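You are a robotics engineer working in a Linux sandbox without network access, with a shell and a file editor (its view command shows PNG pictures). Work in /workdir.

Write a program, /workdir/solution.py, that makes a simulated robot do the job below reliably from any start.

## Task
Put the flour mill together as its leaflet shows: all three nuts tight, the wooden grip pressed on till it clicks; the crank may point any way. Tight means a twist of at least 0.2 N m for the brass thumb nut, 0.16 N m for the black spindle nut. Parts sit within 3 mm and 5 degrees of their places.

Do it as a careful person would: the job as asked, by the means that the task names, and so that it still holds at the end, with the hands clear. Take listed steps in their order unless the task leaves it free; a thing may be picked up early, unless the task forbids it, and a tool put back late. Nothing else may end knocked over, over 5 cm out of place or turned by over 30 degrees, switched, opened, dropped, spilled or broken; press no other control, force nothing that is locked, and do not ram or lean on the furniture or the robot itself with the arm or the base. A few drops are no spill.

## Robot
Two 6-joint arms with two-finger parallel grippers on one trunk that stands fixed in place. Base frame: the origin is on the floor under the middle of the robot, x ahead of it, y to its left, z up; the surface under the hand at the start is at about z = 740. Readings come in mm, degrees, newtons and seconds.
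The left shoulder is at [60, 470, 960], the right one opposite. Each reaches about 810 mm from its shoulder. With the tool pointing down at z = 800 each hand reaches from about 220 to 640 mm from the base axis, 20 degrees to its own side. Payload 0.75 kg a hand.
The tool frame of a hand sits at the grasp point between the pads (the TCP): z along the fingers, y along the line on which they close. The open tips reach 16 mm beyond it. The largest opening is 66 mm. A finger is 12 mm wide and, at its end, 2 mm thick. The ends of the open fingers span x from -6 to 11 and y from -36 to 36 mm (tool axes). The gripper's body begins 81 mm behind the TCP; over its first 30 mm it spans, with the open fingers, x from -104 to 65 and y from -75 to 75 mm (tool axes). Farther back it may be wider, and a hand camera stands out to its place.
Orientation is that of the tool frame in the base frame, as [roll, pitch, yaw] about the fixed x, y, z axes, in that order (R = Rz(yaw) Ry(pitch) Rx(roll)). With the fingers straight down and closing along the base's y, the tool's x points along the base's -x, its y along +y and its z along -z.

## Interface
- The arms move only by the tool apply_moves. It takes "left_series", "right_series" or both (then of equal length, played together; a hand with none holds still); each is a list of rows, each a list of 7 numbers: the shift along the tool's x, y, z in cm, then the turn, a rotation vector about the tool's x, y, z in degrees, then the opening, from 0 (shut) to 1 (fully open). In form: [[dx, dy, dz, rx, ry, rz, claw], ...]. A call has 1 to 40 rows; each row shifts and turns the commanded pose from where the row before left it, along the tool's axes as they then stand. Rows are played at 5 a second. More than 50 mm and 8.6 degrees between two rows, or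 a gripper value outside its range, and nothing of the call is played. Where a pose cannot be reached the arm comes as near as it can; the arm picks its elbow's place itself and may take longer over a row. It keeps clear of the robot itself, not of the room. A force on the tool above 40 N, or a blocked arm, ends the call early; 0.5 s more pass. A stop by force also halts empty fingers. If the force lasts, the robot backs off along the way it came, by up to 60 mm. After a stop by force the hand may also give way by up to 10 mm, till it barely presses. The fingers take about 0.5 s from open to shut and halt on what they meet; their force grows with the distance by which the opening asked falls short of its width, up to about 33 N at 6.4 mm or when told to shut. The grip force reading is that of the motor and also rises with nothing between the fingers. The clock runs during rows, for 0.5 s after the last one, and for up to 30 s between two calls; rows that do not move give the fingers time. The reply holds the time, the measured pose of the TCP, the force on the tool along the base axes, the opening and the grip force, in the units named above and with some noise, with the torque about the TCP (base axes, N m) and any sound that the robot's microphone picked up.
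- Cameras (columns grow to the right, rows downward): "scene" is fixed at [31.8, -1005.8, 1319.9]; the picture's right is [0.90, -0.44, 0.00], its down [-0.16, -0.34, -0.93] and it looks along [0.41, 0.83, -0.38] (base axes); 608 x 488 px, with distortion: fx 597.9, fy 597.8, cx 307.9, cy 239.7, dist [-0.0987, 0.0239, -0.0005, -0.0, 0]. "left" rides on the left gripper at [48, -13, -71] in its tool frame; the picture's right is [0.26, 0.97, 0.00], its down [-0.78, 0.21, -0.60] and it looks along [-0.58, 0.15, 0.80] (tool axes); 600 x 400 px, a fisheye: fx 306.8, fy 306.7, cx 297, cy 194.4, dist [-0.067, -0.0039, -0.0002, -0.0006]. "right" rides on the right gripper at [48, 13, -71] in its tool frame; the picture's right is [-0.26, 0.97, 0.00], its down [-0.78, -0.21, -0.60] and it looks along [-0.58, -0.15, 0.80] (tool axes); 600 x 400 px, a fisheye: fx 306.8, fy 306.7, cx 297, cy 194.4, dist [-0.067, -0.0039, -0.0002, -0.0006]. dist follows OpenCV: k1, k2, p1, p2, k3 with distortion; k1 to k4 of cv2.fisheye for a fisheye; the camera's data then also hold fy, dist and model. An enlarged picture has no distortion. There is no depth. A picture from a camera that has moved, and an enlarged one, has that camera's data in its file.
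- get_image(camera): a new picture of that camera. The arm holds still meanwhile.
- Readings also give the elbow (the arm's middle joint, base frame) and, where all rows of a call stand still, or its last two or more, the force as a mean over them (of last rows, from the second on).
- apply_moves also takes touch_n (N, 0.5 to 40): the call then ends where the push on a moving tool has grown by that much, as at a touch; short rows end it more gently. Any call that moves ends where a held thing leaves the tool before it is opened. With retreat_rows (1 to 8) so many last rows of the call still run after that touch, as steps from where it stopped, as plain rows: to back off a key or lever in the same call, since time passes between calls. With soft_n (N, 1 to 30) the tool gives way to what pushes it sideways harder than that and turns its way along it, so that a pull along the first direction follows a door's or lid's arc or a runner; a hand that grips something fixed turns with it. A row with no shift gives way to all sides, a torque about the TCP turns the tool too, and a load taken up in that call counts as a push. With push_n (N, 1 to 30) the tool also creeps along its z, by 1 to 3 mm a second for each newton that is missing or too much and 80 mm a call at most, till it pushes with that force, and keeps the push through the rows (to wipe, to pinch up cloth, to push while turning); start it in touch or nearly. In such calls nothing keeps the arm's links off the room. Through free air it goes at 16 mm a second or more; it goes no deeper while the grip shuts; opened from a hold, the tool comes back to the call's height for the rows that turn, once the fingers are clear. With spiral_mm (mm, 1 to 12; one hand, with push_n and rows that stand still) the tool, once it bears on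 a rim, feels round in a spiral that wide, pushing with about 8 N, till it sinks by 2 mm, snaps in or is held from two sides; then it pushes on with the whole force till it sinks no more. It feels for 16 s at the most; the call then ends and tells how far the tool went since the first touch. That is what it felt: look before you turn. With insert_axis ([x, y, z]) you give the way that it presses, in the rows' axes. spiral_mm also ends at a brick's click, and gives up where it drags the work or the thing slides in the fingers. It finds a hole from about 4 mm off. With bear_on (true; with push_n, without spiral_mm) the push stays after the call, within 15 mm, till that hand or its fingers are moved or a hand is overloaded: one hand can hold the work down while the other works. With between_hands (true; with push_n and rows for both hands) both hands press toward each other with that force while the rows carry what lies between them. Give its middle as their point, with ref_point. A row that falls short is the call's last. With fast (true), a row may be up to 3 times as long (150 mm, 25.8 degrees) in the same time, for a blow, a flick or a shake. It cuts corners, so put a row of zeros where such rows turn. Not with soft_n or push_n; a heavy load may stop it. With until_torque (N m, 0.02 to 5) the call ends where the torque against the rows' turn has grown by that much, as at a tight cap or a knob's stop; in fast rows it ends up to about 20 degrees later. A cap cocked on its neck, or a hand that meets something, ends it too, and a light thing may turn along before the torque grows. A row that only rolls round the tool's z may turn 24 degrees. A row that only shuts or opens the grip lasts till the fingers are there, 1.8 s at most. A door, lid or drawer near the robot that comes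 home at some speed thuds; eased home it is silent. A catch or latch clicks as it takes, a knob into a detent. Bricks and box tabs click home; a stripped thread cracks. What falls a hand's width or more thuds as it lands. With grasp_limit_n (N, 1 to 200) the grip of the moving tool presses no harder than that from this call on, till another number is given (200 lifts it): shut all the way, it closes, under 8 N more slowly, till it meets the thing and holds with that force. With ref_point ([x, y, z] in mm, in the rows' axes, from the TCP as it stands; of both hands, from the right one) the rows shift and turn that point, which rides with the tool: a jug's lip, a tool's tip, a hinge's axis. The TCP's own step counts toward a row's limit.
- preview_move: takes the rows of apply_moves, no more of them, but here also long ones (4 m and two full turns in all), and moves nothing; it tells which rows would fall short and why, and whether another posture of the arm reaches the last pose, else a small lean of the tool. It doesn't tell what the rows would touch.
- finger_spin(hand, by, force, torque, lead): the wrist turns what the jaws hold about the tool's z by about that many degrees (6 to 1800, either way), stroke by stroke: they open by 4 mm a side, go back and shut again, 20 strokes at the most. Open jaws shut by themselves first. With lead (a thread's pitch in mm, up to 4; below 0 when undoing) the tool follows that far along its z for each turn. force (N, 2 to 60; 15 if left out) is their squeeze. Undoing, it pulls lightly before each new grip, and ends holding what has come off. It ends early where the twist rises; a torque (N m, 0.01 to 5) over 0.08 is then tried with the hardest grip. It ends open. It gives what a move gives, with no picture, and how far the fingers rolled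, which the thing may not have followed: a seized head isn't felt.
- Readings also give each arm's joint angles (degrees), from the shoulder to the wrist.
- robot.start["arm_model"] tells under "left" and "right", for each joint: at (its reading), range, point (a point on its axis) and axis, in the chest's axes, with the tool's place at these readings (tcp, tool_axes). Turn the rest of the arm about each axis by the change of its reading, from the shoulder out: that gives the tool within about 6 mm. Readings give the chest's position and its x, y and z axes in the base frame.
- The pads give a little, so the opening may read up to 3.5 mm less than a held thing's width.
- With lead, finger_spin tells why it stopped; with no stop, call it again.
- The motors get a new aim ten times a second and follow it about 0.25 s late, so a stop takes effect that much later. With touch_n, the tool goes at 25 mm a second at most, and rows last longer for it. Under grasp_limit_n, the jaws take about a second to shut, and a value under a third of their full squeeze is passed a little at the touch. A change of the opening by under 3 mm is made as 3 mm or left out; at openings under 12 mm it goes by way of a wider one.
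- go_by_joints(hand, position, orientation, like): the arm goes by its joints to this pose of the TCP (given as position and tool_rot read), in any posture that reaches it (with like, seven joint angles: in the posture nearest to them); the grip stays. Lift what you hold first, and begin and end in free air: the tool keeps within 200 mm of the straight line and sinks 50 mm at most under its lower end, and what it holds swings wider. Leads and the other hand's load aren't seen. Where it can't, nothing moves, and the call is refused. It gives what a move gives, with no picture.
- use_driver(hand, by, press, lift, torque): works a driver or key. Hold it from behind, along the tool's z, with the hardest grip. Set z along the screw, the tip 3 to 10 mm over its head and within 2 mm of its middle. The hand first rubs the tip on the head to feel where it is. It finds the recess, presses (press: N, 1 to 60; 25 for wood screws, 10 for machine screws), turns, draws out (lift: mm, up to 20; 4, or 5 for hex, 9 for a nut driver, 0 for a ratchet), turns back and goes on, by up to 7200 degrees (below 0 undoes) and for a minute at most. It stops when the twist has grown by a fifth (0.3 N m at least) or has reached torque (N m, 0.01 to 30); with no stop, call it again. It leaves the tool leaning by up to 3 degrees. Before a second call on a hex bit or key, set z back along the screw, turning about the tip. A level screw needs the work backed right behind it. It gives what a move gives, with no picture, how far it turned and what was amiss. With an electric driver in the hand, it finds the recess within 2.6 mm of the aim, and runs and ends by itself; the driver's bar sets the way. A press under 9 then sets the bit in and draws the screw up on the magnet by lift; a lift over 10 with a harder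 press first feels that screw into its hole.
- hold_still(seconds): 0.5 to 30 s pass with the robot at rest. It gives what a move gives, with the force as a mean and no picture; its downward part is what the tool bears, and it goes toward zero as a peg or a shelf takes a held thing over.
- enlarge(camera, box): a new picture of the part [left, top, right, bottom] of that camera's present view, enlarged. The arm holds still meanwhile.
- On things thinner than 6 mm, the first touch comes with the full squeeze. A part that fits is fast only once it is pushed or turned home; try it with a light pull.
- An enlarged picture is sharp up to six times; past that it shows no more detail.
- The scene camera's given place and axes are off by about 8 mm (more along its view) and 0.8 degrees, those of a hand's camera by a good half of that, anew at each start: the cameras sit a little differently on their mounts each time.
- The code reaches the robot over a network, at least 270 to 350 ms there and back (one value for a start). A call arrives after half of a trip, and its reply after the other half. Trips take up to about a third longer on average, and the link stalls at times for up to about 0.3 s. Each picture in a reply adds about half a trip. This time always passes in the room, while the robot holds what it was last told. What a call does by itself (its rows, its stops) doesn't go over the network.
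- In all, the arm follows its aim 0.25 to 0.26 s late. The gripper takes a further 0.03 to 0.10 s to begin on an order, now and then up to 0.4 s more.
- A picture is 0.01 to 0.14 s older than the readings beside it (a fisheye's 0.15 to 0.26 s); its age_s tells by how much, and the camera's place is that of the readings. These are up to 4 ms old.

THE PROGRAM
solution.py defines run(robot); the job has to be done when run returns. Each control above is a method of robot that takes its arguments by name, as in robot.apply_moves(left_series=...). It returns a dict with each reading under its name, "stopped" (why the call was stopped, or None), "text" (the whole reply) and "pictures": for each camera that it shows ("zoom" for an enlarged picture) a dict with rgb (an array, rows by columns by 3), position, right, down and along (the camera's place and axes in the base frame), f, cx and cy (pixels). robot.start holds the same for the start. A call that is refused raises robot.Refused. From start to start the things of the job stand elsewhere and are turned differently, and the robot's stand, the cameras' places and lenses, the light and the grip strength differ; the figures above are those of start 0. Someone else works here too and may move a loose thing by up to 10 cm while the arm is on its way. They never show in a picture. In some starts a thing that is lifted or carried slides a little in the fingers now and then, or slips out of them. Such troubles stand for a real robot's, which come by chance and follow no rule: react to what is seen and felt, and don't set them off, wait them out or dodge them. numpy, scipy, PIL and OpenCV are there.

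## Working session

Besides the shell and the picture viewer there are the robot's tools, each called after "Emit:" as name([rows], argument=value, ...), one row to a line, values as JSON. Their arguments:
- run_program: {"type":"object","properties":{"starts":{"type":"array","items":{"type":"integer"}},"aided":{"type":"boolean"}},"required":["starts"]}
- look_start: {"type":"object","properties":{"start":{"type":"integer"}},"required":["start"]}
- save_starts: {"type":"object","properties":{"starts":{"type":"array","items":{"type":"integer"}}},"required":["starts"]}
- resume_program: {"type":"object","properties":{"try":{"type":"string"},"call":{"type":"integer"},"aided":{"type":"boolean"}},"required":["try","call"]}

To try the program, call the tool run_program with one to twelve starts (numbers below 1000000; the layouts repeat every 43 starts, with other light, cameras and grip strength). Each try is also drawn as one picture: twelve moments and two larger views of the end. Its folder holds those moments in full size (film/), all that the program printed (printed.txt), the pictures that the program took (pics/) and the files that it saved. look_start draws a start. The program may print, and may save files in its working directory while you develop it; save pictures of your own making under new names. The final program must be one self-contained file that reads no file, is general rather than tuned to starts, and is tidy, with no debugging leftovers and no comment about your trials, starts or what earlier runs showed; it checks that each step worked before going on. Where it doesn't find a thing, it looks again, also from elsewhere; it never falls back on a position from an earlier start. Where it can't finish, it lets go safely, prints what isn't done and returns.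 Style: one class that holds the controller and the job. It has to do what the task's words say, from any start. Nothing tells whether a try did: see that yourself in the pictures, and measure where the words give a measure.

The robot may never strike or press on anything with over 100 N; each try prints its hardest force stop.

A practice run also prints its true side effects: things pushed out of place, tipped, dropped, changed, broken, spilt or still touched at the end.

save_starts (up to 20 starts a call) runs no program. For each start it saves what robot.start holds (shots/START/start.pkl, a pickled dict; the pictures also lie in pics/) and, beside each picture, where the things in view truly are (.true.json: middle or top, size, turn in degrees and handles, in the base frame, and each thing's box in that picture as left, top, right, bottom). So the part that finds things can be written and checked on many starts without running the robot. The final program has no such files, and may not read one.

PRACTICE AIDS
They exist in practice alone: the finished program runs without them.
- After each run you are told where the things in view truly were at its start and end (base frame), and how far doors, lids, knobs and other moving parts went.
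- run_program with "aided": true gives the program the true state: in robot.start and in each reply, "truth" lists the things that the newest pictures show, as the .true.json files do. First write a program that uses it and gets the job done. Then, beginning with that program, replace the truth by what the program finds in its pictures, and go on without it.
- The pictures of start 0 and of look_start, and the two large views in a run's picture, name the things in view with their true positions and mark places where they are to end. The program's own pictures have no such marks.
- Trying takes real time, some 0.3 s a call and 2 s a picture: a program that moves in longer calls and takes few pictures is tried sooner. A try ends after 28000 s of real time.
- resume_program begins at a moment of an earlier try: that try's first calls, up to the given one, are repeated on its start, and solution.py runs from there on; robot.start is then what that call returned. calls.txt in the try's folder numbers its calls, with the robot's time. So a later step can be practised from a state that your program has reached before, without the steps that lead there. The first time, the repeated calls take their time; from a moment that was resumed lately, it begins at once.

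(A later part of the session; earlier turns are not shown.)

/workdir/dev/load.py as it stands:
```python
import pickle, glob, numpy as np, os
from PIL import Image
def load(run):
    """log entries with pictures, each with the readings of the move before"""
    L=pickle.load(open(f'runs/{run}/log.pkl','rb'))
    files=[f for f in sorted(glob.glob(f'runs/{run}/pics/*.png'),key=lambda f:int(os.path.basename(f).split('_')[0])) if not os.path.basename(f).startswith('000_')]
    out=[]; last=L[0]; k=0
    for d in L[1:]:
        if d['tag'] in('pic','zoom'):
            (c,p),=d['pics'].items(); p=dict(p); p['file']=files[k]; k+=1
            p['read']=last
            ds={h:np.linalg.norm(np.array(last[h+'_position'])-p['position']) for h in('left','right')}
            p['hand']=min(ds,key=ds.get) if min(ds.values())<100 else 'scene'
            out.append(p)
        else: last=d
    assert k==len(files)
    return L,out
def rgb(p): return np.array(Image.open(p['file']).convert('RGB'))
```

View /tmp/a.png

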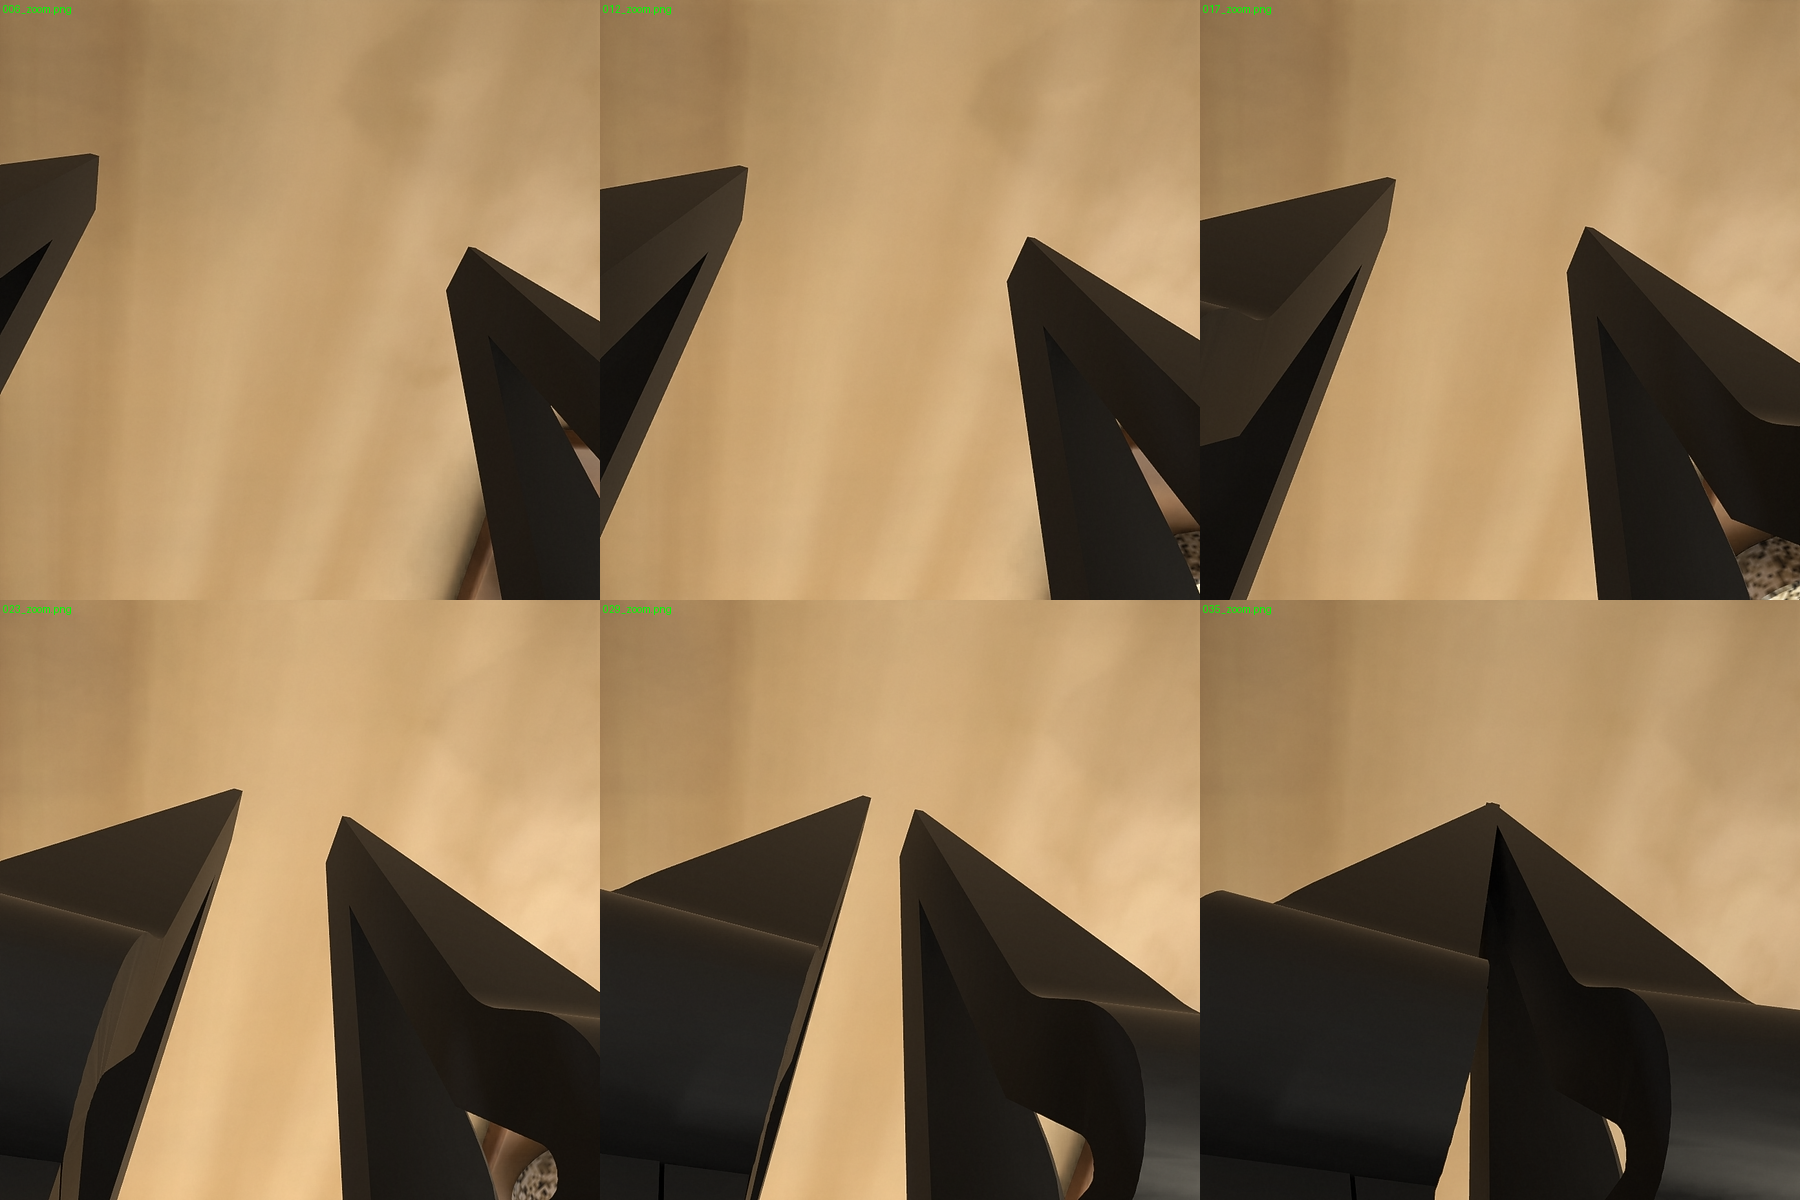

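```bash
cd /workdir
cat > dev/vision.py <<'EOF'
from types import SimpleNamespace as Record

import cv2
import numpy as np
from scipy.spatial import ConvexHull
from scipy.spatial.transform import Rotation

X, Y, Z = np.eye(3)
inv = np.linalg.inv
norm = np.linalg.norm


# ---------------------------------------------------------------- frames (4 x 4; mm and degrees)

def frame(shift=(0, 0, 0), turn=(0, 0, 0)):
    pose = np.eye(4)
    pose[:3, :3] = cv2.Rodrigues(np.radians(np.array(turn, float)))[0]
    pose[:3, 3] = shift
    return pose


def flat(x, y, z, yaw=0.0):
    return frame((x, y, z), (0, 0, yaw))


def nudge(pose, six):
    """The pose shifted and turned about its own origin, along the axes of its parent."""
    moved = frame(turn=six[3:]) @ pose
    moved[:3, 3] = pose[:3, 3] + six[:3]
    return moved


def gap(pose, start):
    """The six numbers that nudge start to pose."""
    turn = Rotation.from_matrix(pose[:3, :3] @ start[:3, :3].T).as_rotvec(degrees=True)
    return np.r_[pose[:3, 3] - start[:3, 3], turn]


def carry(pose, points):
    return np.asarray(points, float) @ pose[:3, :3].T + pose[:3, 3]


def heading(pose):
    return np.degrees(np.arctan2(pose[1, 0], pose[0, 0]))


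def lean(pose):
    return np.degrees(np.arccos(np.clip(pose[2, 2], -1, 1)))


def wrap(angle, period=360.0):
    return (angle + period / 2) % period - period / 2


# ---------------------------------------------------------------- shapes: edges to match, solids that hide

def shape(*pieces, lines=(), walls=(), solids=()):
    """Joins pieces; lines are (points, tangents), walls are cone sides that show as silhouettes."""
    return Record(lines=[*lines, *(k for p in pieces for k in p.lines)],
                  walls=[*walls, *(k for p in pieces for k in p.walls)],
                  solids=[*solids, *(k for p in pieces for k in p.solids)])


def path(corners, closed=False):
    corners = np.array(corners, float)
    ends = np.roll(corners, -1, 0) if closed else corners[1:]
    lines = []
    for a, b in zip(corners, ends):
        count = max(int(norm(b - a) / 0.5), 1)
        along = (np.arange(count)[:, None] + 0.5) / count
        lines.append((a + along * (b - a), np.tile((b - a) / norm(b - a), (count, 1))))
    return shape(lines=lines)


def circle(radius, z, at=(0, 0), span=(0, 360)):
    angle = np.radians(np.arange(*span, np.degrees(0.5 / radius)))
    cos, sin = np.cos(angle), np.sin(angle)
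    return shape(lines=[(np.c_[at[0] + radius * cos, at[1] + radius * sin, 0 * cos + z], np.c_[-sin, cos, 0 * cos])])


def hull(points):
    return shape(solids=[Record(planes=np.unique(ConvexHull(np.array(points, float)).equations.round(5), axis=0))])


def level(outline, z):
    return [(x, y, z) for x, y in outline]


def prism(outline, low, high):
    return shape(path(level(outline, low), True), path(level(outline, high), True),
                 *(path([(x, y, low), (x, y, high)]) for x, y in outline),
                 hull(level(outline, low) + level(outline, high)))


def oblong(x0, x1, y0, y1):
    return [(x0, y0), (x1, y0), (x1, y1), (x0, y1)]


def block(x0, x1, y0, y1, z0, z1):
    return hull(level(oblong(x0, x1, y0, y1), z0) + level(oblong(x0, x1, y0, y1), z1))


def hexagon(flats):
    return [(flats / 3 ** 0.5 * np.cos(a), flats / 3 ** 0.5 * np.sin(a)) for a in np.arange(6) * np.pi / 3]


def turned(outer, bore=None, rings=(), at=(0, 0)):
    """A body of revolution from (radius, height) lists; rings are the circles that show as edges."""
    outer = np.array(outer, float)
    bore = np.array(bore or [(0, outer[0, 1]), (0, outer[-1, 1])], float)
    walls = [(*at, *a, *b) for a, b in zip(outer, outer[1:]) if b[1] - a[1] > 3]
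    return shape(*(circle(r, z, at) for r, z in rings), walls=walls,
                 solids=[Record(planes=None, at=np.array(at, float), outer=outer, bore=bore)])


def outline(model, eye):
    """Points and tangents of the model's edges and silhouettes, for an eye in the model's frame."""
    lines = list(model.lines)
    for x, y, r0, z0, r1, z1 in model.walls:
        away = np.hypot(eye[0] - x, eye[1] - y)
        cos = (r0 + (r1 - r0) / (z1 - z0) * (eye[2] - z0)) / max(away, 1e-6)
        for side in (-1, 1) if abs(cos) < 1 else ():
            angle = np.arctan2(eye[1] - y, eye[0] - x) + side * np.arccos(cos)
            lines += path([(x + r * np.cos(angle), y + r * np.sin(angle), z) for r, z in ((r0, z0), (r1, z1))]).lines
    return np.vstack([k[0] for k in lines]), np.vstack([k[1] for k in lines])


def hidden(model, points, eye, margin):
    """Which points the model, grown by margin, hides from the eye (all in the model's frame)."""
    ray = eye - points
    mask = np.zeros(len(points), bool)
    for solid in model.solids:
        planes = solid.planes
        if planes is None:
            (x, y), r = solid.at, solid.outer[:, 0].max()
            planes = np.array([[1, 0, 0, -x - r], [-1, 0, 0, x - r], [0, 1, 0, -y - r], [0, -1, 0, y - r],
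                               [0, 0, 1, -solid.outer[-1, 1]], [0, 0, -1, solid.outer[0, 1]]])
        rate = ray @ planes[:, :3].T
        rate[np.abs(rate) < 1e-9] = 1e-9
        cut = (margin - points @ planes[:, :3].T - planes[:, 3]) / rate
        enter = np.where(rate < 0, cut, 0).max(1).clip(0)
        leave = np.where(rate > 0, cut, 1).min(1).clip(None, 1)
        met = np.flatnonzero(enter < leave)
        if solid.planes is None and len(met):
            steps = enter[met, None] + (leave - enter)[met, None] * np.linspace(0, 1, 24)
            probe = points[met, None] + steps[..., None] * ray[met, None]
            radius = norm(probe[..., :2] - solid.at, axis=-1)
            bore = np.interp(probe[..., 2], solid.bore[:, 1], solid.bore[:, 0])
            beyond = radius > np.interp(probe[..., 2], solid.outer[:, 1], solid.outer[:, 0]) + margin
            met = met[~beyond.all(1) & ~((radius < bore - margin) & (bore > 0)).all(1)]
        mask[met] = True
    return mask


# ---------------------------------------------------------------- pictures

def make_view(picture):
    pose = np.eye(4)
    pose[:3, :3] = Rotation.from_matrix(np.c_[picture["right"], picture["down"], picture["along"]]).as_matrix()
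    pose[:3, 3] = picture["position"]
    rgb = np.asarray(picture["rgb"], np.float32)
    return Record(given=pose, rgb=rgb, smooth=cv2.GaussianBlur(rgb, (0, 0), 0.9), fields={},
                  f=np.array([picture["f"], picture.get("fy", picture["f"])]),
                  centre=np.array([picture["cx"], picture["cy"]]),
                  model=picture.get("model"), dist=picture.get("dist"))


def project(view, points):
    """Pixels of points given in the camera's frame."""
    if view.model == "fisheye":
        off = norm(points[..., :2], axis=-1, keepdims=True) + 1e-9
        angle = np.arctan2(off, points[..., 2:])
        plane = points[..., :2] / off * angle * np.polyval([*view.dist[3::-1], 1], angle ** 2)
    else:
        plane = points[..., :2] / np.maximum(points[..., 2:], 1e-3)
        if view.model:
            plane = plane * np.polyval([view.dist[1], view.dist[0], 1], (plane ** 2).sum(-1, keepdims=True))
    return plane * view.f + view.centre


def inside(view, pixels, border):
    height, width = view.rgb.shape[:2]
    within = (pixels > border).all(-1) & (pixels < [width - 1 - border, height - 1 - border]).all(-1)
    if view.model == "fisheye":
        within &= norm(pixels - view.centre, axis=-1) < 0.95 * view.f[0]
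    return within


def read(image, pixels):
    pixels = pixels.astype(np.float32).reshape(len(pixels), -1, 2)
    return cv2.remap(image, pixels, None, cv2.INTER_LINEAR, borderMode=cv2.BORDER_REPLICATE)


def normals(view, pose, points, tangents):
    pixels = project(view, carry(pose, points))
    along = project(view, carry(pose, points + 0.5 * tangents)) - pixels
    step = norm(along, axis=-1)
    return pixels, along[..., ::-1] * [1, -1] / (step[..., None] + 1e-9), step


def visible(view, things, index, spacing=4.0):
    """Edge samples of things[index] in plain sight; things are (shape, pose in the camera's frame)."""
    model, pose = things[index]
    points, tangents = outline(model, inv(pose)[:3, 3])
    pixels, _, step = normals(view, pose, points, tangents)
    step = np.where(inside(view, pixels, 4) & (carry(pose, points)[:, 2] > 5), np.minimum(step, spacing), 0)
    keep = np.diff(np.floor(np.cumsum(step) / spacing), prepend=0) > 0
    points, tangents = points[keep], tangents[keep]
    for k, (other, place) in enumerate(things):
        into = inv(place)
        keep = ~hidden(other, carry(into @ pose, points), into[:3, 3], -0.3 if k == index else other_margin(other))
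        points, tangents = points[keep], tangents[keep]
    return points, tangents


def other_margin(model):
    return getattr(model, "margin", -0.3)


def grain(view, blur):
    """Edge directions as (cos, sin) of the double angle, near unit length on any clear edge."""
    if blur not in view.fields:
        image = cv2.GaussianBlur(np.log(view.rgb + 25), (0, 0), blur)
        dx, dy = (cv2.Sobel(image, -1, *order, scale=blur / 8) for order in ((1, 0), (0, 1)))
        xx, yy, xy = (dx * dx).sum(-1), (dy * dy).sum(-1), (dx * dy).sum(-1)
        view.fields[blur] = np.dstack([xx - yy, 2 * xy]) / (xx + yy + 0.035 ** 2)[..., None]
    return view.fields[blur]


def agreement(view, poses, points, tangents, blur):
    """For each of many poses, how well the picture's edges run along the samples (1 at best)."""
    field, scores = grain(view, blur), []
    for first in range(0, len(poses), 1000):
        batch = np.asarray(poses[first:first + 1000], np.float32)
        turn, shift = batch[:, :3, :3].transpose(0, 2, 1), batch[:, None, :3, 3]
        pixels = project(view, points.astype(np.float32) @ turn + shift)
        along = project(view, (points + tangents).astype(np.float32) @ turn + shift) - pixels
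        seen = read(field, pixels)
        u, v = along[..., 0], along[..., 1]
        score = (seen[..., 0] * (v * v - u * u) - 2 * seen[..., 1] * u * v) / (u * u + v * v + 1e-9)
        scores.append((score * inside(view, pixels, 1)).mean(1))
    return np.concatenate(scores)


def nearest_edges(view, pixels, normal, reach):
    """Offsets along the normals to the likeliest edge within reach, and how clear each is (0 to 1)."""
    across = np.arange(-reach - 1, reach + 1.01, 0.5)
    grid = (pixels[:, None, None] + across[:, None, None] * normal[:, None, None]
            + np.arange(-3, 4, 1.5)[:, None] * (normal[:, ::-1] * [1, -1])[:, None, None])
    profile = read(view.smooth, grid).reshape(len(pixels), len(across), -1, 3).mean(2)
    slope = norm(profile[:, 2:] - profile[:, :-2], axis=-1)
    clear = slope / (slope + 1.5 + 0.02 * profile[:, 1:-1].mean(-1))
    peak = (slope[:, 1:-1] >= slope[:, :-2]) & (slope[:, 1:-1] > slope[:, 2:])
    merit = peak * clear[:, 1:-1] ** 2 * np.exp(-0.5 * (across[2:-2] / reach * 1.2) ** 2)
    row, best = np.arange(len(pixels)), merit.argmax(1) + 1
    before, top, after = slope[row, best - 1], slope[row, best], slope[row, best + 1]
    offset = across[best + 1] + (0.25 * (before - after) / (before - 2 * top + after - 1e-9)).clip(-0.5, 0.5)
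    return offset, np.where(merit.max(1) > 0, clear[row, best], 0)


def refine(sights, spread, start=None, reaches=(8, 5, 3, 2, 2)):
    """Fits unknowns so that model edges fall on picture edges.

    sights: (view, stage, count), where stage(unknowns) lists the things in the camera's frame, of which the first
    count are matched and the rest only hide.  spread: the prior's deviations or covariance, round zero.
    Gives the unknowns, their covariance and, for each matched thing, its samples and the share that found an edge.
    """
    spread = np.asarray(spread, float)
    prior = inv(spread if spread.ndim == 2 else np.diag(spread ** 2))
    unknowns = np.zeros(len(prior)) if start is None else np.array(start, float)
    for number, reach in enumerate(reaches):
        if number in (0, 2):
            samples = [[visible(view, stage(unknowns), k) for k in range(count)] for view, stage, count in sights]
        rows, offsets, weights, owners, sizes = [np.zeros((0, len(prior)))], [[]], [[]], [[]], []
        for (view, stage, _), sampled in zip(sights, samples):
            things = stage(unknowns)
            varied = [stage(unknowns + 0.01 * step) for step in np.eye(len(prior))]
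            for k, (points, tangents) in enumerate(sampled):
                sizes.append(len(points))
                if len(points):
                    pixels, normal, _ = normals(view, things[k][1], points, tangents)
                    offset, clear = nearest_edges(view, pixels, normal, reach)
                    moved = np.array([project(view, carry(other[k][1], points)) for other in varied])
                    rows.append(((moved - pixels) * normal).sum(-1).T / 0.01)
                    offsets.append(offset)
                    weights.append(clear)
                    owners.append(np.full(len(points), len(sizes) - 1))
        rows, offsets, weights, owners = (np.concatenate(k) for k in (rows, offsets, weights, owners))
        change = np.zeros(len(prior))
        for scale in (0.6 * reach, 0.4 * reach, 0.3 * reach, 0.3 * reach):
            weight = weights ** 2 / (1 + ((offsets - rows @ change) / scale) ** 2) ** 2 / 3
            information = prior + rows.T @ (weight[:, None] * rows)
            change = np.linalg.solve(information, rows.T @ (weight * offsets) - prior @ unknowns)
        unknowns = unknowns + change
    good = (np.abs(offsets - rows @ change) < 1.2) & (weights > 0.4)
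    shares = [good[owners == k].sum() / max(size, 1) for k, size in enumerate(sizes)]
    return Record(unknowns=unknowns, covariance=inv(information), sizes=sizes, shares=shares)
EOF
cat > dev/draw.py <<'EOF'
from vision import *
def overlay(view, things, count=None, scale=1, spacing=3):
    im=cv2.resize(view.rgb.clip(0,255).astype('u1'),None,fx=scale,fy=scale,interpolation=cv2.INTER_CUBIC)
    for k in range(len(things) if count is None else count):
        P,T=visible(view,things,k,spacing)
        if len(P):
            for u,v in project(view,carry(things[k][1],P)):
                u=int(round((u+.5)*scale-.5)); v=int(round((v+.5)*scale-.5))
                im[v,u]=(0,255,0); im[min(v+1,im.shape[0]-1),u]=(0,255,0)
    return im
def sheet(ims,out,cols=3):
    h=max(i.shape[0] for i in ims); w=max(i.shape[1] for i in ims)
    W=np.zeros((h*((len(ims)+cols-1)//cols),w*cols,3),'u1')
    for k,i in enumerate(ims): W[k//cols*h:k//cols*h+i.shape[0],k%cols*w:k%cols*w+i.shape[1]]=i
    cv2.imwrite(out,W[...,::-1])
def toolpose(d,h):
    T=np.eye(4); T[:3,:3]=Rotation.from_euler('xyz',d[h+'_tool_rot'],degrees=True).as_matrix(); T[:3,3]=d[h+'_position']; return T
EOF
cat > /tmp/fing.py <<'EOF'
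import sys; sys.path.insert(0,'dev')
from load import *; from draw import *
from scipy.optimize import least_squares
np.set_printoptions(precision=2, suppress=True, linewidth=200)
L,P=load('010_start3')
Zs=[p for p in P if p['hand']=='left' and 'model' not in p][:5]
V=[make_view(dict(p,rgb=rgb(p))) for p in Zs]
M=inv(toolpose(Zs[0]['read'],'left'))@V[0].given; print(M)
W=[p['read']['left_width'] for p in Zs]
# hand-picked: front tip, back tip (per finger)
pts={0:[(99,156),(96,209),(469,247),(446,290)],1:[(148,168),(142,219),(428,237),(407,281)],2:[(196,180),(188,229),(386,227),(367,272)],3:[(242,191),None,(343,216),(326,263)]}
def f(x):
    T=inv(nudge(M,x[:6])); r=[]
    for k,q in pts.items():
        w=W[k]/2+x[7]
        for u,Pp in zip(q,[(x[6],-w,16),(-x[6],-w,16),(x[6],w,16),(-x[6],w,16)]):
            if u: r+=list(project(V[k],carry(T,Pp))-u)
    return np.r_[r,x[3:6]/0.5*0.3]
o=least_squares(f,np.r_[np.zeros(6),6,0]); print(o.x,o.fun)
C=nudge(M,o.x[:6])
def ray(k,u): return C[:3,3], C[:3,:3]@np.r_[(np.array(u)-V[k].centre)/V[k].f,1]
def ony(k,u,y):
    a,d=ray(k,u); return a+d*(y-a[1])/d[1]
print('back edge',ony(0,(0,394),-33),ony(0,(502,599),33),ony(1,(451,599),25),ony(1,(0,537),-25),ony(2,(398,599),17))
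print('window',ony(0,(488,334),33),ony(1,(443,324),25),ony(1,(107,252),-25))
print('front inner',ony(0,(599,362),33),ony(2,(552,415),17),ony(2,(590,426),17),ony(3,(470,398),9),ony(3,(555,415),9), ony(4,(545,520),4),ony(4,(535,600),4))
# outer front edge: intersect the planes of both fingers
def plane(k,u1,u2,sg):
    a,d1=ray(k,u1); _,d2=ray(k,u2); n=np.cross(d1,d2); n/=norm(n); a=a-[0,sg*W[k]/2,0]; return np.r_[n*[1,sg,1],-n@a]
A=np.array([plane(0,(91,153),(0,164),-1),plane(0,(475,248),(599,320),1),plane(2,(188,177),(0,220),-1),plane(2,(392,228),(599,362),1),plane(4,(263,196),(10,290),-1),plane(4,(322,211),(580,402),1)])
for z in (16,0,-20,-40):
    s=np.linalg.lstsq(A[:,:2],-A[:,3]-A[:,2]*z,rcond=None); print(z,s[0],s[1])
EOF
python3 /tmp/fing.py
```

```text
[[  0.26  -0.78  -0.58  47.8 ]
 [  0.97   0.21   0.15 -13.16]
 [  0.    -0.6    0.8  -70.64]
 [  0.     0.     0.     1.  ]]
[ 3.77  1.15 -6.57  0.2  -1.   -0.11  4.99  0.05] [ 0.63  0.07 -0.32 -0.48  0.01  0.13  0.34  0.27  0.6   0.14 -0.04  0.31 -0.27 -0.05 -0.03  0.09 -0.21 -0.23 -1.39  0.72  0.02 -0.33  0.24 -0.17  0.44  0.27 -0.19  0.02  0.12 -0.76  0.12 -0.6  -0.06]
back edge [ -7.64 -33.   -26.53] [-14.13  33.   -39.2 ] [-12.78  25.   -40.96] [ -2.61 -25.   -47.16] [-10.62  17.   -43.11]
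window [ 1.31 33.   -4.43] [ 1.75 25.   -5.08] [  5.75 -25.   -11.58]
front inner [ 16.43  33.   -26.94] [ 22.59  17.   -44.37] [ 25.5   17.   -48.02] [ 23.78   9.   -45.7 ] [ 30.79   9.   -53.62] [ 32.76   4.   -62.53] [ 30.47   4.   -64.83]
16 [4.99 1.48] [0.05]
0 [8.83 8.  ] [0.03]
-20 [13.64 16.15] [0.05]
-40 [18.44 24.29] [0.12]
```

```bash
cd /workdir; cat > /tmp/fing2.py <<'EOF'
import sys; sys.path.insert(0,'dev')
from load import *; from draw import *
from scipy.optimize import least_squares
np.set_printoptions(precision=2, suppress=True, linewidth=200)
L,P=load('010_start3')
data=[]
for hi,h in enumerate(('left','right')):
    for p in [p for p in P if p['hand']==h and 'model' not in p][:4]:
        v=make_view(dict(p,rgb=rgb(p))); data.append((hi,v,inv(toolpose(p['read'],h))@v.given,p['read'][h+'_width']))
print(data[4][2])
def segs(g,w):
    hw,th,bx,by,fx,fy,dy=g; out=[]
    for s in(-1,1):
        y=w/2+dy
        out+=[((hw-.5,s*y,16),(-hw+.5,s*y,16)),((-hw,s*y,16),(-hw+bx*50,s*(y+by*50),-34)),((hw,s*(y+th),16),(hw+fx*45,s*(y+th+fy*45),-29))]
    return out
def pts(x,d):
    hi,v,M,w=d; T=inv(nudge(M,x[6*hi:6*hi+6])); u=np.linspace(0.05,1,25)[:,None]
    S=np.array(segs(x[12:],w)); Pp=(S[:,:1]+u*(S[:,1:]-S[:,:1])).reshape(-1,3); D=S[:,1]-S[:,0]; D/=norm(D,axis=1)[:,None]
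    return normals(v,T,Pp,np.repeat(D,25,0))
x=np.r_[3.77,1.15,-6.57,.2,-1,-.1,np.zeros(6),5,1.5,-.08,0.02,.24,.407,0]
# coarse search for the right hand
best=max(((sum(read(grain(d[1],3),(q:=pts(np.r_[x[:6],a,b,c,0,0,0,x[12:]],d))[0][None])[0].__mul__(np.c_[q[1][:,0]**2-q[1][:,1]**2,2*q[1][:,0]*q[1][:,1]]).sum() for d in data[4:6]),a,b,c) for a in range(-10,11,1) for b in range(-8,9,1) for c in range(-10,11,4)))
print(best); x[6:9]=best[1:]
for reach in (20,12,8,5,3,2):
    obs=[]
    for d in data:
        u,n,_=pts(x,d); o,c=nearest_edges(d[1],u,n,reach); obs.append((u+o[:,None]*n,n,(c>0.7)*inside(d[1],u,5)))
    def f(x): return np.r_[np.concatenate([((pts(x,d)[0]-o[0])*o[1]).sum(1)*o[2] for d,o in zip(data,obs)]),x[3:6],x[9:12]]
    r=least_squares(f,x,loss='cauchy',f_scale=reach/5); x=r.x
    print(x,np.median(np.abs(r.fun[r.fun!=0])),np.percentile(np.abs(r.fun[r.fun!=0]),90))
print(np.round(x[12:],4).tolist())
EOF
python3 /tmp/fing2.py
```

```text
[[ -0.25  -0.78  -0.58  48.7 ]
 [  0.97  -0.2   -0.15  13.02]
 [ -0.    -0.6    0.8  -70.55]
 [  0.     0.     0.     1.  ]]
(np.float64(208.55481891231082), -3, 0, 2)
[ 1.79  0.2  -6.84 -0.38 -0.05 -0.29 -3.72  2.44  3.07  0.67 -0.13  0.89  5.05  0.96 -0.31  0.08  0.19  0.47 -0.13] 0.3781097050815152 1.1910009878779768
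[ 0.81  0.01 -7.34 -0.5   0.6  -0.27 -4.4   2.9   2.74  0.89  0.35  1.04  5.08  1.07 -0.38  0.1   0.17  0.48 -0.11] 0.3253775003145296 1.0423383503768036
[ 0.9   0.02 -7.3  -0.5   0.55 -0.26 -4.31  2.97  2.79  0.92  0.28  1.06  5.08  1.07 -0.38  0.11  0.17  0.48 -0.11] 0.31442913686346036 1.0749344290963831
[ 1.07  0.06 -7.23 -0.49  0.47 -0.23 -4.14  3.    2.88  0.93  0.16  1.07  5.08  1.05 -0.38  0.11  0.18  0.49 -0.1 ] 0.2919476132210529 1.0848068917778997
[ 1.18  0.12 -7.22 -0.47  0.41 -0.2  -4.03  3.04  2.93  0.94  0.09  1.09  5.08  1.03 -0.38  0.1   0.18  0.49 -0.1 ] 0.27192064140033007 1.0905367921154507
[ 1.18  0.15 -7.24 -0.46  0.42 -0.18 -4.02  3.07  2.92  0.95  0.08  1.1   5.09  1.   -0.38  0.1   0.18  0.49 -0.09] 0.2655077584165147 1.0928337046610292
[5.091, 0.9973, -0.3782, 0.1046, 0.176, 0.4879, -0.0885]
```

```bash
cd /workdir; cat >> /tmp/fing2.py <<'EOF'
for d in (data[0],data[3],data[4],data[7]):
    u,n,_=pts(x,d); o,c=nearest_edges(d[1],u,n,3); o=np.where(inside(d[1],u,5),o,np.nan)
    print(np.round(o.reshape(6,25)[:,::2],1))
EOF
python3 /tmp/fing2.py | tail -24
```

```text
[[ 0.1  0.3  0.1  0.2  0.4  0.4  0.4  0.5  0.5  0.5  0.6  0.7  0.6]
 [ 0.2  0.1  0.1  0.  -0.  -0.2 -0.2 -0.3  nan  nan  nan  nan  nan]
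 [-1.4 -1.4 -1.5 -1.6  nan  nan  nan  nan  nan  nan  nan  nan  nan]
 [ 0.2  0.2  0.3  0.2  0.1  0.1  0.1  0.2  0.2  0.1  0.2  0.1  0.3]
 [ 0.2  0.1  0.2  0.3  0.3  0.4  0.4  0.4  0.4  0.4  0.6  0.6  nan]
 [ 0.   0.1  0.2  0.3  0.5  0.6  nan  nan  nan  nan  nan  nan  nan]]
[[-0.6 -0.5 -0.4 -0.3 -0.3 -0.3 -0.2 -0.2 -0.1 -0.1 -0.  -0.   0. ]
 [ 0.1  0.   0.  -0.  -0.  -0.  -0.  -0.  -0.  -0.1 -0.1 -0.1 -0.1]
 [-1.5 -1.4 -1.4 -1.2 -1.1 -1.  -0.8 -0.7 -0.5 -0.4 -0.1  0.1  nan]
 [ 0.1  0.1  0.1  0.1  0.1  0.1  0.2  0.1  0.1  0.1  0.1  0.2  0.2]
 [ 0.  -0.   0.  -0.  -0.   0.2  0.1  0.   0.2  0.1  0.   0.1  0.2]
 [-0.1 -0.1 -0.  -0.1 -0.   0.   0.1  0.1  0.1  0.1  0.2  0.2  0.2]]
[[ 1.7  1.7  1.6  1.5  1.5  1.4  1.3  1.2  1.2  1.1  1.1  1.   0.7]
 [ 0.1  0.2  0.1  0.1  0.1  0.1  0.1  0.1  0.1  0.2  0.1  nan  nan]
 [-0.9 -1.3 -1.6  nan  nan  nan  nan  nan  nan  nan  nan  nan  nan]
 [ 1.6  1.4  1.2  1.1  1.   0.7  0.7  0.6  0.5  0.2  0.1  0.1 -0. ]
 [-0.2 -0.   0.2  0.6  0.9  1.2  1.6  1.9  nan  nan  nan  nan  nan]
 [-0.3 -0.2 -0.1  0.1  nan  nan  nan  nan  nan  nan  nan  nan  nan]]
[[-0.6 -0.7 -0.7 -0.8 -0.8 -0.9 -1.  -1.  -1.2 -1.2 -1.3 -1.3 -1.4]
 [-0.9 -0.6 -0.8 -0.6 -0.5 -0.4 -0.4 -0.3 -0.1  0.1  0.1  nan  nan]
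 [ 0.9  0.8  0.7  0.6  0.5  0.4  0.2  0.2 -0.  -0.1  nan  nan  nan]
 [ 0.1  0.1 -0.2 -0.4 -0.5 -0.6 -0.7 -0.9 -1.  -1.1 -1.2 -1.3 -1.4]
 [-1.5 -1.3 -1.2 -1.  -0.9 -0.7 -0.5 -0.3 -0.1  0.1  0.3  0.6  nan]
 [-0.2 -0.2 -0.2 -0.2 -0.1 -0.2 -0.1 -0.1 -0.1 -0.1 -0.1 -0.1  nan]]
```

```bash
cd /workdir; cat > /tmp/fing3.py <<'EOF'
exec(open('/tmp/fing2.py').read().split('def segs')[0])
import copy
def segs(g,w):
    out=[]
    for s,gg in((-1,g[:10]),(1,g[10:20])):
        xa,xb,za,zb,th,bx,by,fx,fy,dy=gg
        y=w/2+dy
        out+=[((xa-.5,s*y,za),(xb+.5,s*y,zb)),((xb,s*y,zb),(xb+bx*50,s*(y+by*50),zb-50)),((xa,s*(y+th),za),(xa+fx*45,s*(y+th+fy*45),za-45))]
    return out
def pts(x,d):
    hi,v,M,w=d; T=inv(nudge(M,x[6*hi:6*hi+6])); u=np.linspace(0.05,1,25)[:,None]
    v=copy.copy(v); v.f=v.f*(1+x[12+hi]/100)
    S=np.array(segs(x[14:],w)); Pp=(S[:,:1]+u*(S[:,1:]-S[:,:1])).reshape(-1,3); D=S[:,1]-S[:,0]; D/=norm(D,axis=1)[:,None]
    return normals(v,T,Pp,np.repeat(D,25,0))
g0=np.array([5.09,-5.09,16,16,1,-.378,.105,.176,.488,-.09])
for fs,sym in ((1e-3,1e-3),(2,1e-3),(1e-3,1),(2,1)):
  x=np.r_[1.18,0.15,-7.24,-0.46,0.42,-0.18,-4.02,3.07,2.92,0.95,0.08,1.1,0,0,g0,g0]
  for reach in (4,3):
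    obs=[]
    for d in data:
        u,n,_=pts(x,d); o,c=nearest_edges(d[1],u,n,reach); obs.append((u+o[:,None]*n,n,(c>0.7)*inside(d[1],u,5)))
    def f(x): return np.r_[np.concatenate([((pts(x,d)[0]-o[0])*o[1]).sum(1)*o[2] for d,o in zip(data,obs)]),x[3:6]*.3,x[9:12]*.3,x[12:14]/fs*.2,(x[14:24]-x[24:])/sym*.2,10*(x[14]+x[15]+x[24]+x[25]),10*(x[16]+x[17]+x[26]+x[27]-64)]
    r=least_squares(f,x,x_scale='jac'); x=r.x
  print(fs,sym,x[:14],'\n',x[14:24],x[24:],np.median(np.abs(r.fun[r.fun!=0])),np.percentile(np.abs(r.fun[r.fun!=0]),90))
EOF
python3 /tmp/fing3.py | tail -8
```

```text
0.001 0.001 [ 2.05  1.32 -7.02  0.19 -0.08 -0.11 -3.86  3.99  3.34  1.54 -0.05  1.16 -0.   -0.  ] 
 [ 5.05 -5.05 16.1  15.9   1.19 -0.37  0.09  0.18  0.47 -0.11] [ 5.05 -5.05 16.1  15.9   1.19 -0.37  0.12  0.19  0.48 -0.11] 0.26220909342374854 0.779397245683271
2 0.001 [ -0.35   0.96  -6.12  -0.19   0.77  -0.12  -8.77   1.35  12.14   1.25  -0.77   0.6   -1.88 -11.38] 
 [ 4.95 -4.95 16.16 15.84  1.42 -0.4   0.1   0.17  0.47 -0.07] [ 4.95 -4.95 16.16 15.84  1.42 -0.39  0.11  0.17  0.47 -0.07] 0.2067760269031339 0.51031739515664
0.001 1 [ 2.3   2.08 -7.03  0.78 -0.22 -0.4  -3.88  4.54  3.54  2.09 -0.04  0.82 -0.   -0.  ] 
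 [ 4.53 -5.32 16.   15.83  2.05 -0.37  0.08  0.17  0.47 -0.11] [ 5.59 -4.81 16.18 15.99  0.29 -0.37  0.13  0.2   0.48 -0.11] 0.27427243201507256 0.644613539745989
2 1 [-1.27  2.21 -3.87  0.37  0.45 -0.2  -8.11  2.41 10.07  1.78 -0.26  0.48 -4.41 -8.83] 
 [ 4.51 -5.15 16.06 15.77  2.26 -0.4   0.09  0.16  0.46 -0.07] [ 5.4  -4.76 16.16 16.01  0.7  -0.39  0.12  0.18  0.48 -0.07] 0.1751592054989157 0.4409727782480667
```

```bash
cd /workdir; cat > dev/shapes.py <<'EOF'
from vision import *


def fingers(width):
    """Both fingers in the tool's frame."""
    pieces = []
    for side in (-1, 1):
        def spots(*points):
            return [(x, side * (width / 2 + y), z) for x, y, z in points]
        pieces += [path(spots((5, -0.1, 16), (-5, -0.1, 16), (-23.7, 5.1, -34))),
                   path(spots((5, 1.1, 16), (13.2, 22.5, -29))),
                   hull(spots((5, 0.4, 16), (-5, 0.4, 16), (5, 1, 16), (-5, 1, 16), (-36, 9, -68), (-36, 36, -68),
                              (19, 36, -60), (20, 7, -50), (20, 7, -68))),
                   hull(spots((19, 7, -48), (19, 40, -48), (30, 7, -53), (30, 40, -53), (33, 7, -68), (33, 40, -68),
                              (19, 7, -68), (19, 40, -68)))]
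    model = shape(*pieces)
    model.margin = 1.0
    return model


def rod(radius, y, top):
    return turned([(radius, 56), (radius, top - 1.5), (radius - 1, top)], rings=[(radius - 1, top), (radius, 56)], at=(0, y))


def nut(radius, collar, shoulder, height, bore):
    return turned([(collar, 0), (collar, shoulder - 0.01), (radius, shoulder), (radius, height - 1), (radius - 1, height)],
                  [(bore, 0), (bore, height)], [(radius, shoulder), (radius, height - 1), (radius - 1, height), (bore, height)])


SHAPES = {
    "body": shape(
        path(level(oblong(-68, 68, -80, 80), 55.6), True), path(level(oblong(-68, 68, -80, 80), 4.4), True),
        path([(-67, -30, 12), (-67, -30, 44), (-67, 30, 44), (-67, 30, 12)], True),
        *(path([(x, y, 12), (x, y, 44)]) for x, y in oblong(-67, 67, -79, 79)),
        block(-67, 67, -79, 79, 4, 55.5), rod(4, 0, 190), rod(3, 64, 158), rod(3, -64, 158)),
    "board": prism(oblong(-150, 150, -115, 115), 0.5, 9.5),
    "drawer": shape(
        prism(oblong(-45, -38, -34, 34), 0, 35), prism(oblong(-68, -45, -9, 9), 8, 26),
        path([(-38, -28, 29), (68, -28, 29), (68, 28, 29), (-38, 28, 29)]),
        path([(-38, -25, 29), (65, -25, 29), (65, 25, 29), (-38, 25, 29)]),
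        path([(-38, -28, 0), (68, -28, 0), (68, 28, 0), (-38, 28, 0)]),
        *(path([(68, y, 0), (68, y, 29)]) for y in (-28, 28)),
        block(-38, 68, -28, -25, 0, 29), block(-38, 68, 25, 28, 0, 29), block(65, 68, -28, 28, 0, 29),
        block(-38, 68, -28, 28, 0, 3)),
    "grey stone": turned([(28, 0), (28, 18)], [(4.5, 0), (4.5, 18)], [(28, 0.5), (28, 17.5), (4.5, 17)]),
    "bush": turned([(9, 0), (9, 8.3), (8.3, 9)], [(4.5, 0), (4.5, 9)], [(9, 0.7), (9, 8.3), (8.3, 9), (5.5, 9), (4.5, 8)]),
    "shaft": shape(prism(hexagon(20), 0, 14), prism(hexagon(13), 83, 96),
                   turned([(9, 14), (9, 82), (8, 83)], rings=[(9, 82), (9, 14), (4.5, 96)])),
    "beige stone": shape(turned([(28, 0), (28, 20)], [(11, 0), (11, 20)], [(28, 0.5), (28, 19.5)]),
                         path(level(hexagon(21), 20), True)),
    "casing": turned([(40, 0), (40, 41), (39, 42)], [(29, 0), (29, 40), (31, 42)], [(40, 0), (40, 41), (31, 42), (29, 40)]),
    "hopper": turned([(36, 0), (36, 12), (51, 29), (51, 41)], [(20, 0), (20, 8), (49.5, 29), (49.5, 41)],
                     [(51, 41), (49.5, 41), (51, 29), (49.5, 29)]),
    "pillar": turned([(9, 0), (9, 81), (8, 82)], [(3.5, 0), (3.5, 82)], [(9, 0.5), (9, 81), (3.5, 81)]),
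    "bridge": shape(prism(oblong(-15, 15, -78, 78), 0, 8), circle(10, 8), circle(3.9, 8, (0, 64)), circle(3.9, 8, (0, -64))),
    "crank": shape(path(level(hexagon(14), 12), True),
                   *(path([(s * 11, 10, z), (s * 11, -76, z)]) for s in (-1, 1) for z in (0, 12)),
                   *(circle(11, z, (0, -76), (180, 360)) for z in (0, 12)),
                   block(-11, 11, -80, 10, 0, 12), turned([(3.6, 12), (3.6, 30)], rings=[(3.2, 30)], at=(0, -76))),
    "thumb nut": nut(13, 7, 4, 14, 3.6),
    "spindle nut": nut(17, 9, 5, 17, 4.6),
    "grip": turned([(10, 0), (10, 21.9), (13, 22), (13, 35), (9, 39), (3, 40)], rings=[(10, 0), (13, 23), (13, 35)]),
}
EOF
cat > /tmp/mount.py <<'EOF'
import sys; sys.path.insert(0,'dev')
from load import *; from draw import *; from shapes import *
import time
np.set_printoptions(precision=2, suppress=True, linewidth=200)
res={'left':[],'right':[]}; Ms={'left':[],'right':[]}; ims=[]
for s in list(range(20))+list(range(43,49)):
    d=pickle.load(open(f'shots/{s}/start.pkl','rb'))
    for h in res:
        v=make_view(d['pictures'][h]); M=inv(toolpose(d,h))@v.given; F=fingers(d[h+'_width']); Ms[h].append(M)
        P,T=visible(v,[(F,inv(M))],0)
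        G=np.array([(a,b,c,0,0,0) for a in range(-10,11,1) for b in range(-10,11,1) for c in range(-12,13,3)],float)
        sc=agreement(v,[inv(nudge(M,g)) for g in G],P,T,2.0)
        r=refine([(v,lambda x:[(F,inv(nudge(M,x)))],1)],[4,4,4,.4,.4,.4],G[sc.argmax()],reaches=(5,3,2,2))
        res[h].append(np.r_[r.unknowns,sc.max(),r.shares[0]])
        if s<3: ims.append(overlay(v,[(F,inv(nudge(M,r.unknowns)))]))
for h in res:
    a=np.array(res[h]); print(h,'mean',a.mean(0),'std',a.std(0),'min',a.min(0),'max',a.max(0)); print(np.mean(Ms[h],0).round(4).tolist(), np.std(Ms[h],0)[:3,3])
sheet(ims,'/tmp/a.png',3)
EOF
time python3 /tmp/mount.py
```

```text
left mean [-3.17  0.89  0.5  -0.14  0.13 -0.02  0.87  0.97] std [4.56 2.57 3.85 0.16 0.14 0.22 0.08 0.07] min [-10.72  -5.71  -7.4   -0.56  -0.21  -0.45   0.61   0.7 ] max [4.92 5.92 6.78 0.1  0.42 0.44 0.95 1.  ]
[[0.2561, -0.7758, -0.5767, 48.0202], [0.9666, 0.2054, 0.1529, -12.7983], [-0.0002, -0.5966, 0.8025, -70.7124], [0.0, 0.0, 0.0, 1.0]] [0.37 0.34 0.16]
right mean [-3.13  0.28  0.84  0.09  0.08  0.03  0.94  0.98] std [4.56 2.45 4.07 0.19 0.19 0.18 0.02 0.02] min [-10.4   -5.15  -7.82  -0.36  -0.28  -0.27   0.88   0.93] max [6.74 4.63 7.87 0.49 0.41 0.42 0.98 1.  ]
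[[-0.256, -0.7758, -0.5767, 47.9912], [0.9667, -0.2054, -0.1527, 12.6631], [0.0, -0.5966, 0.8025, -70.7642], [0.0, 0.0, 0.0, 1.0]] [0.36 0.4  0.15]
real	0m10.460s
user	0m10.496s
sys	0m0.268s
```

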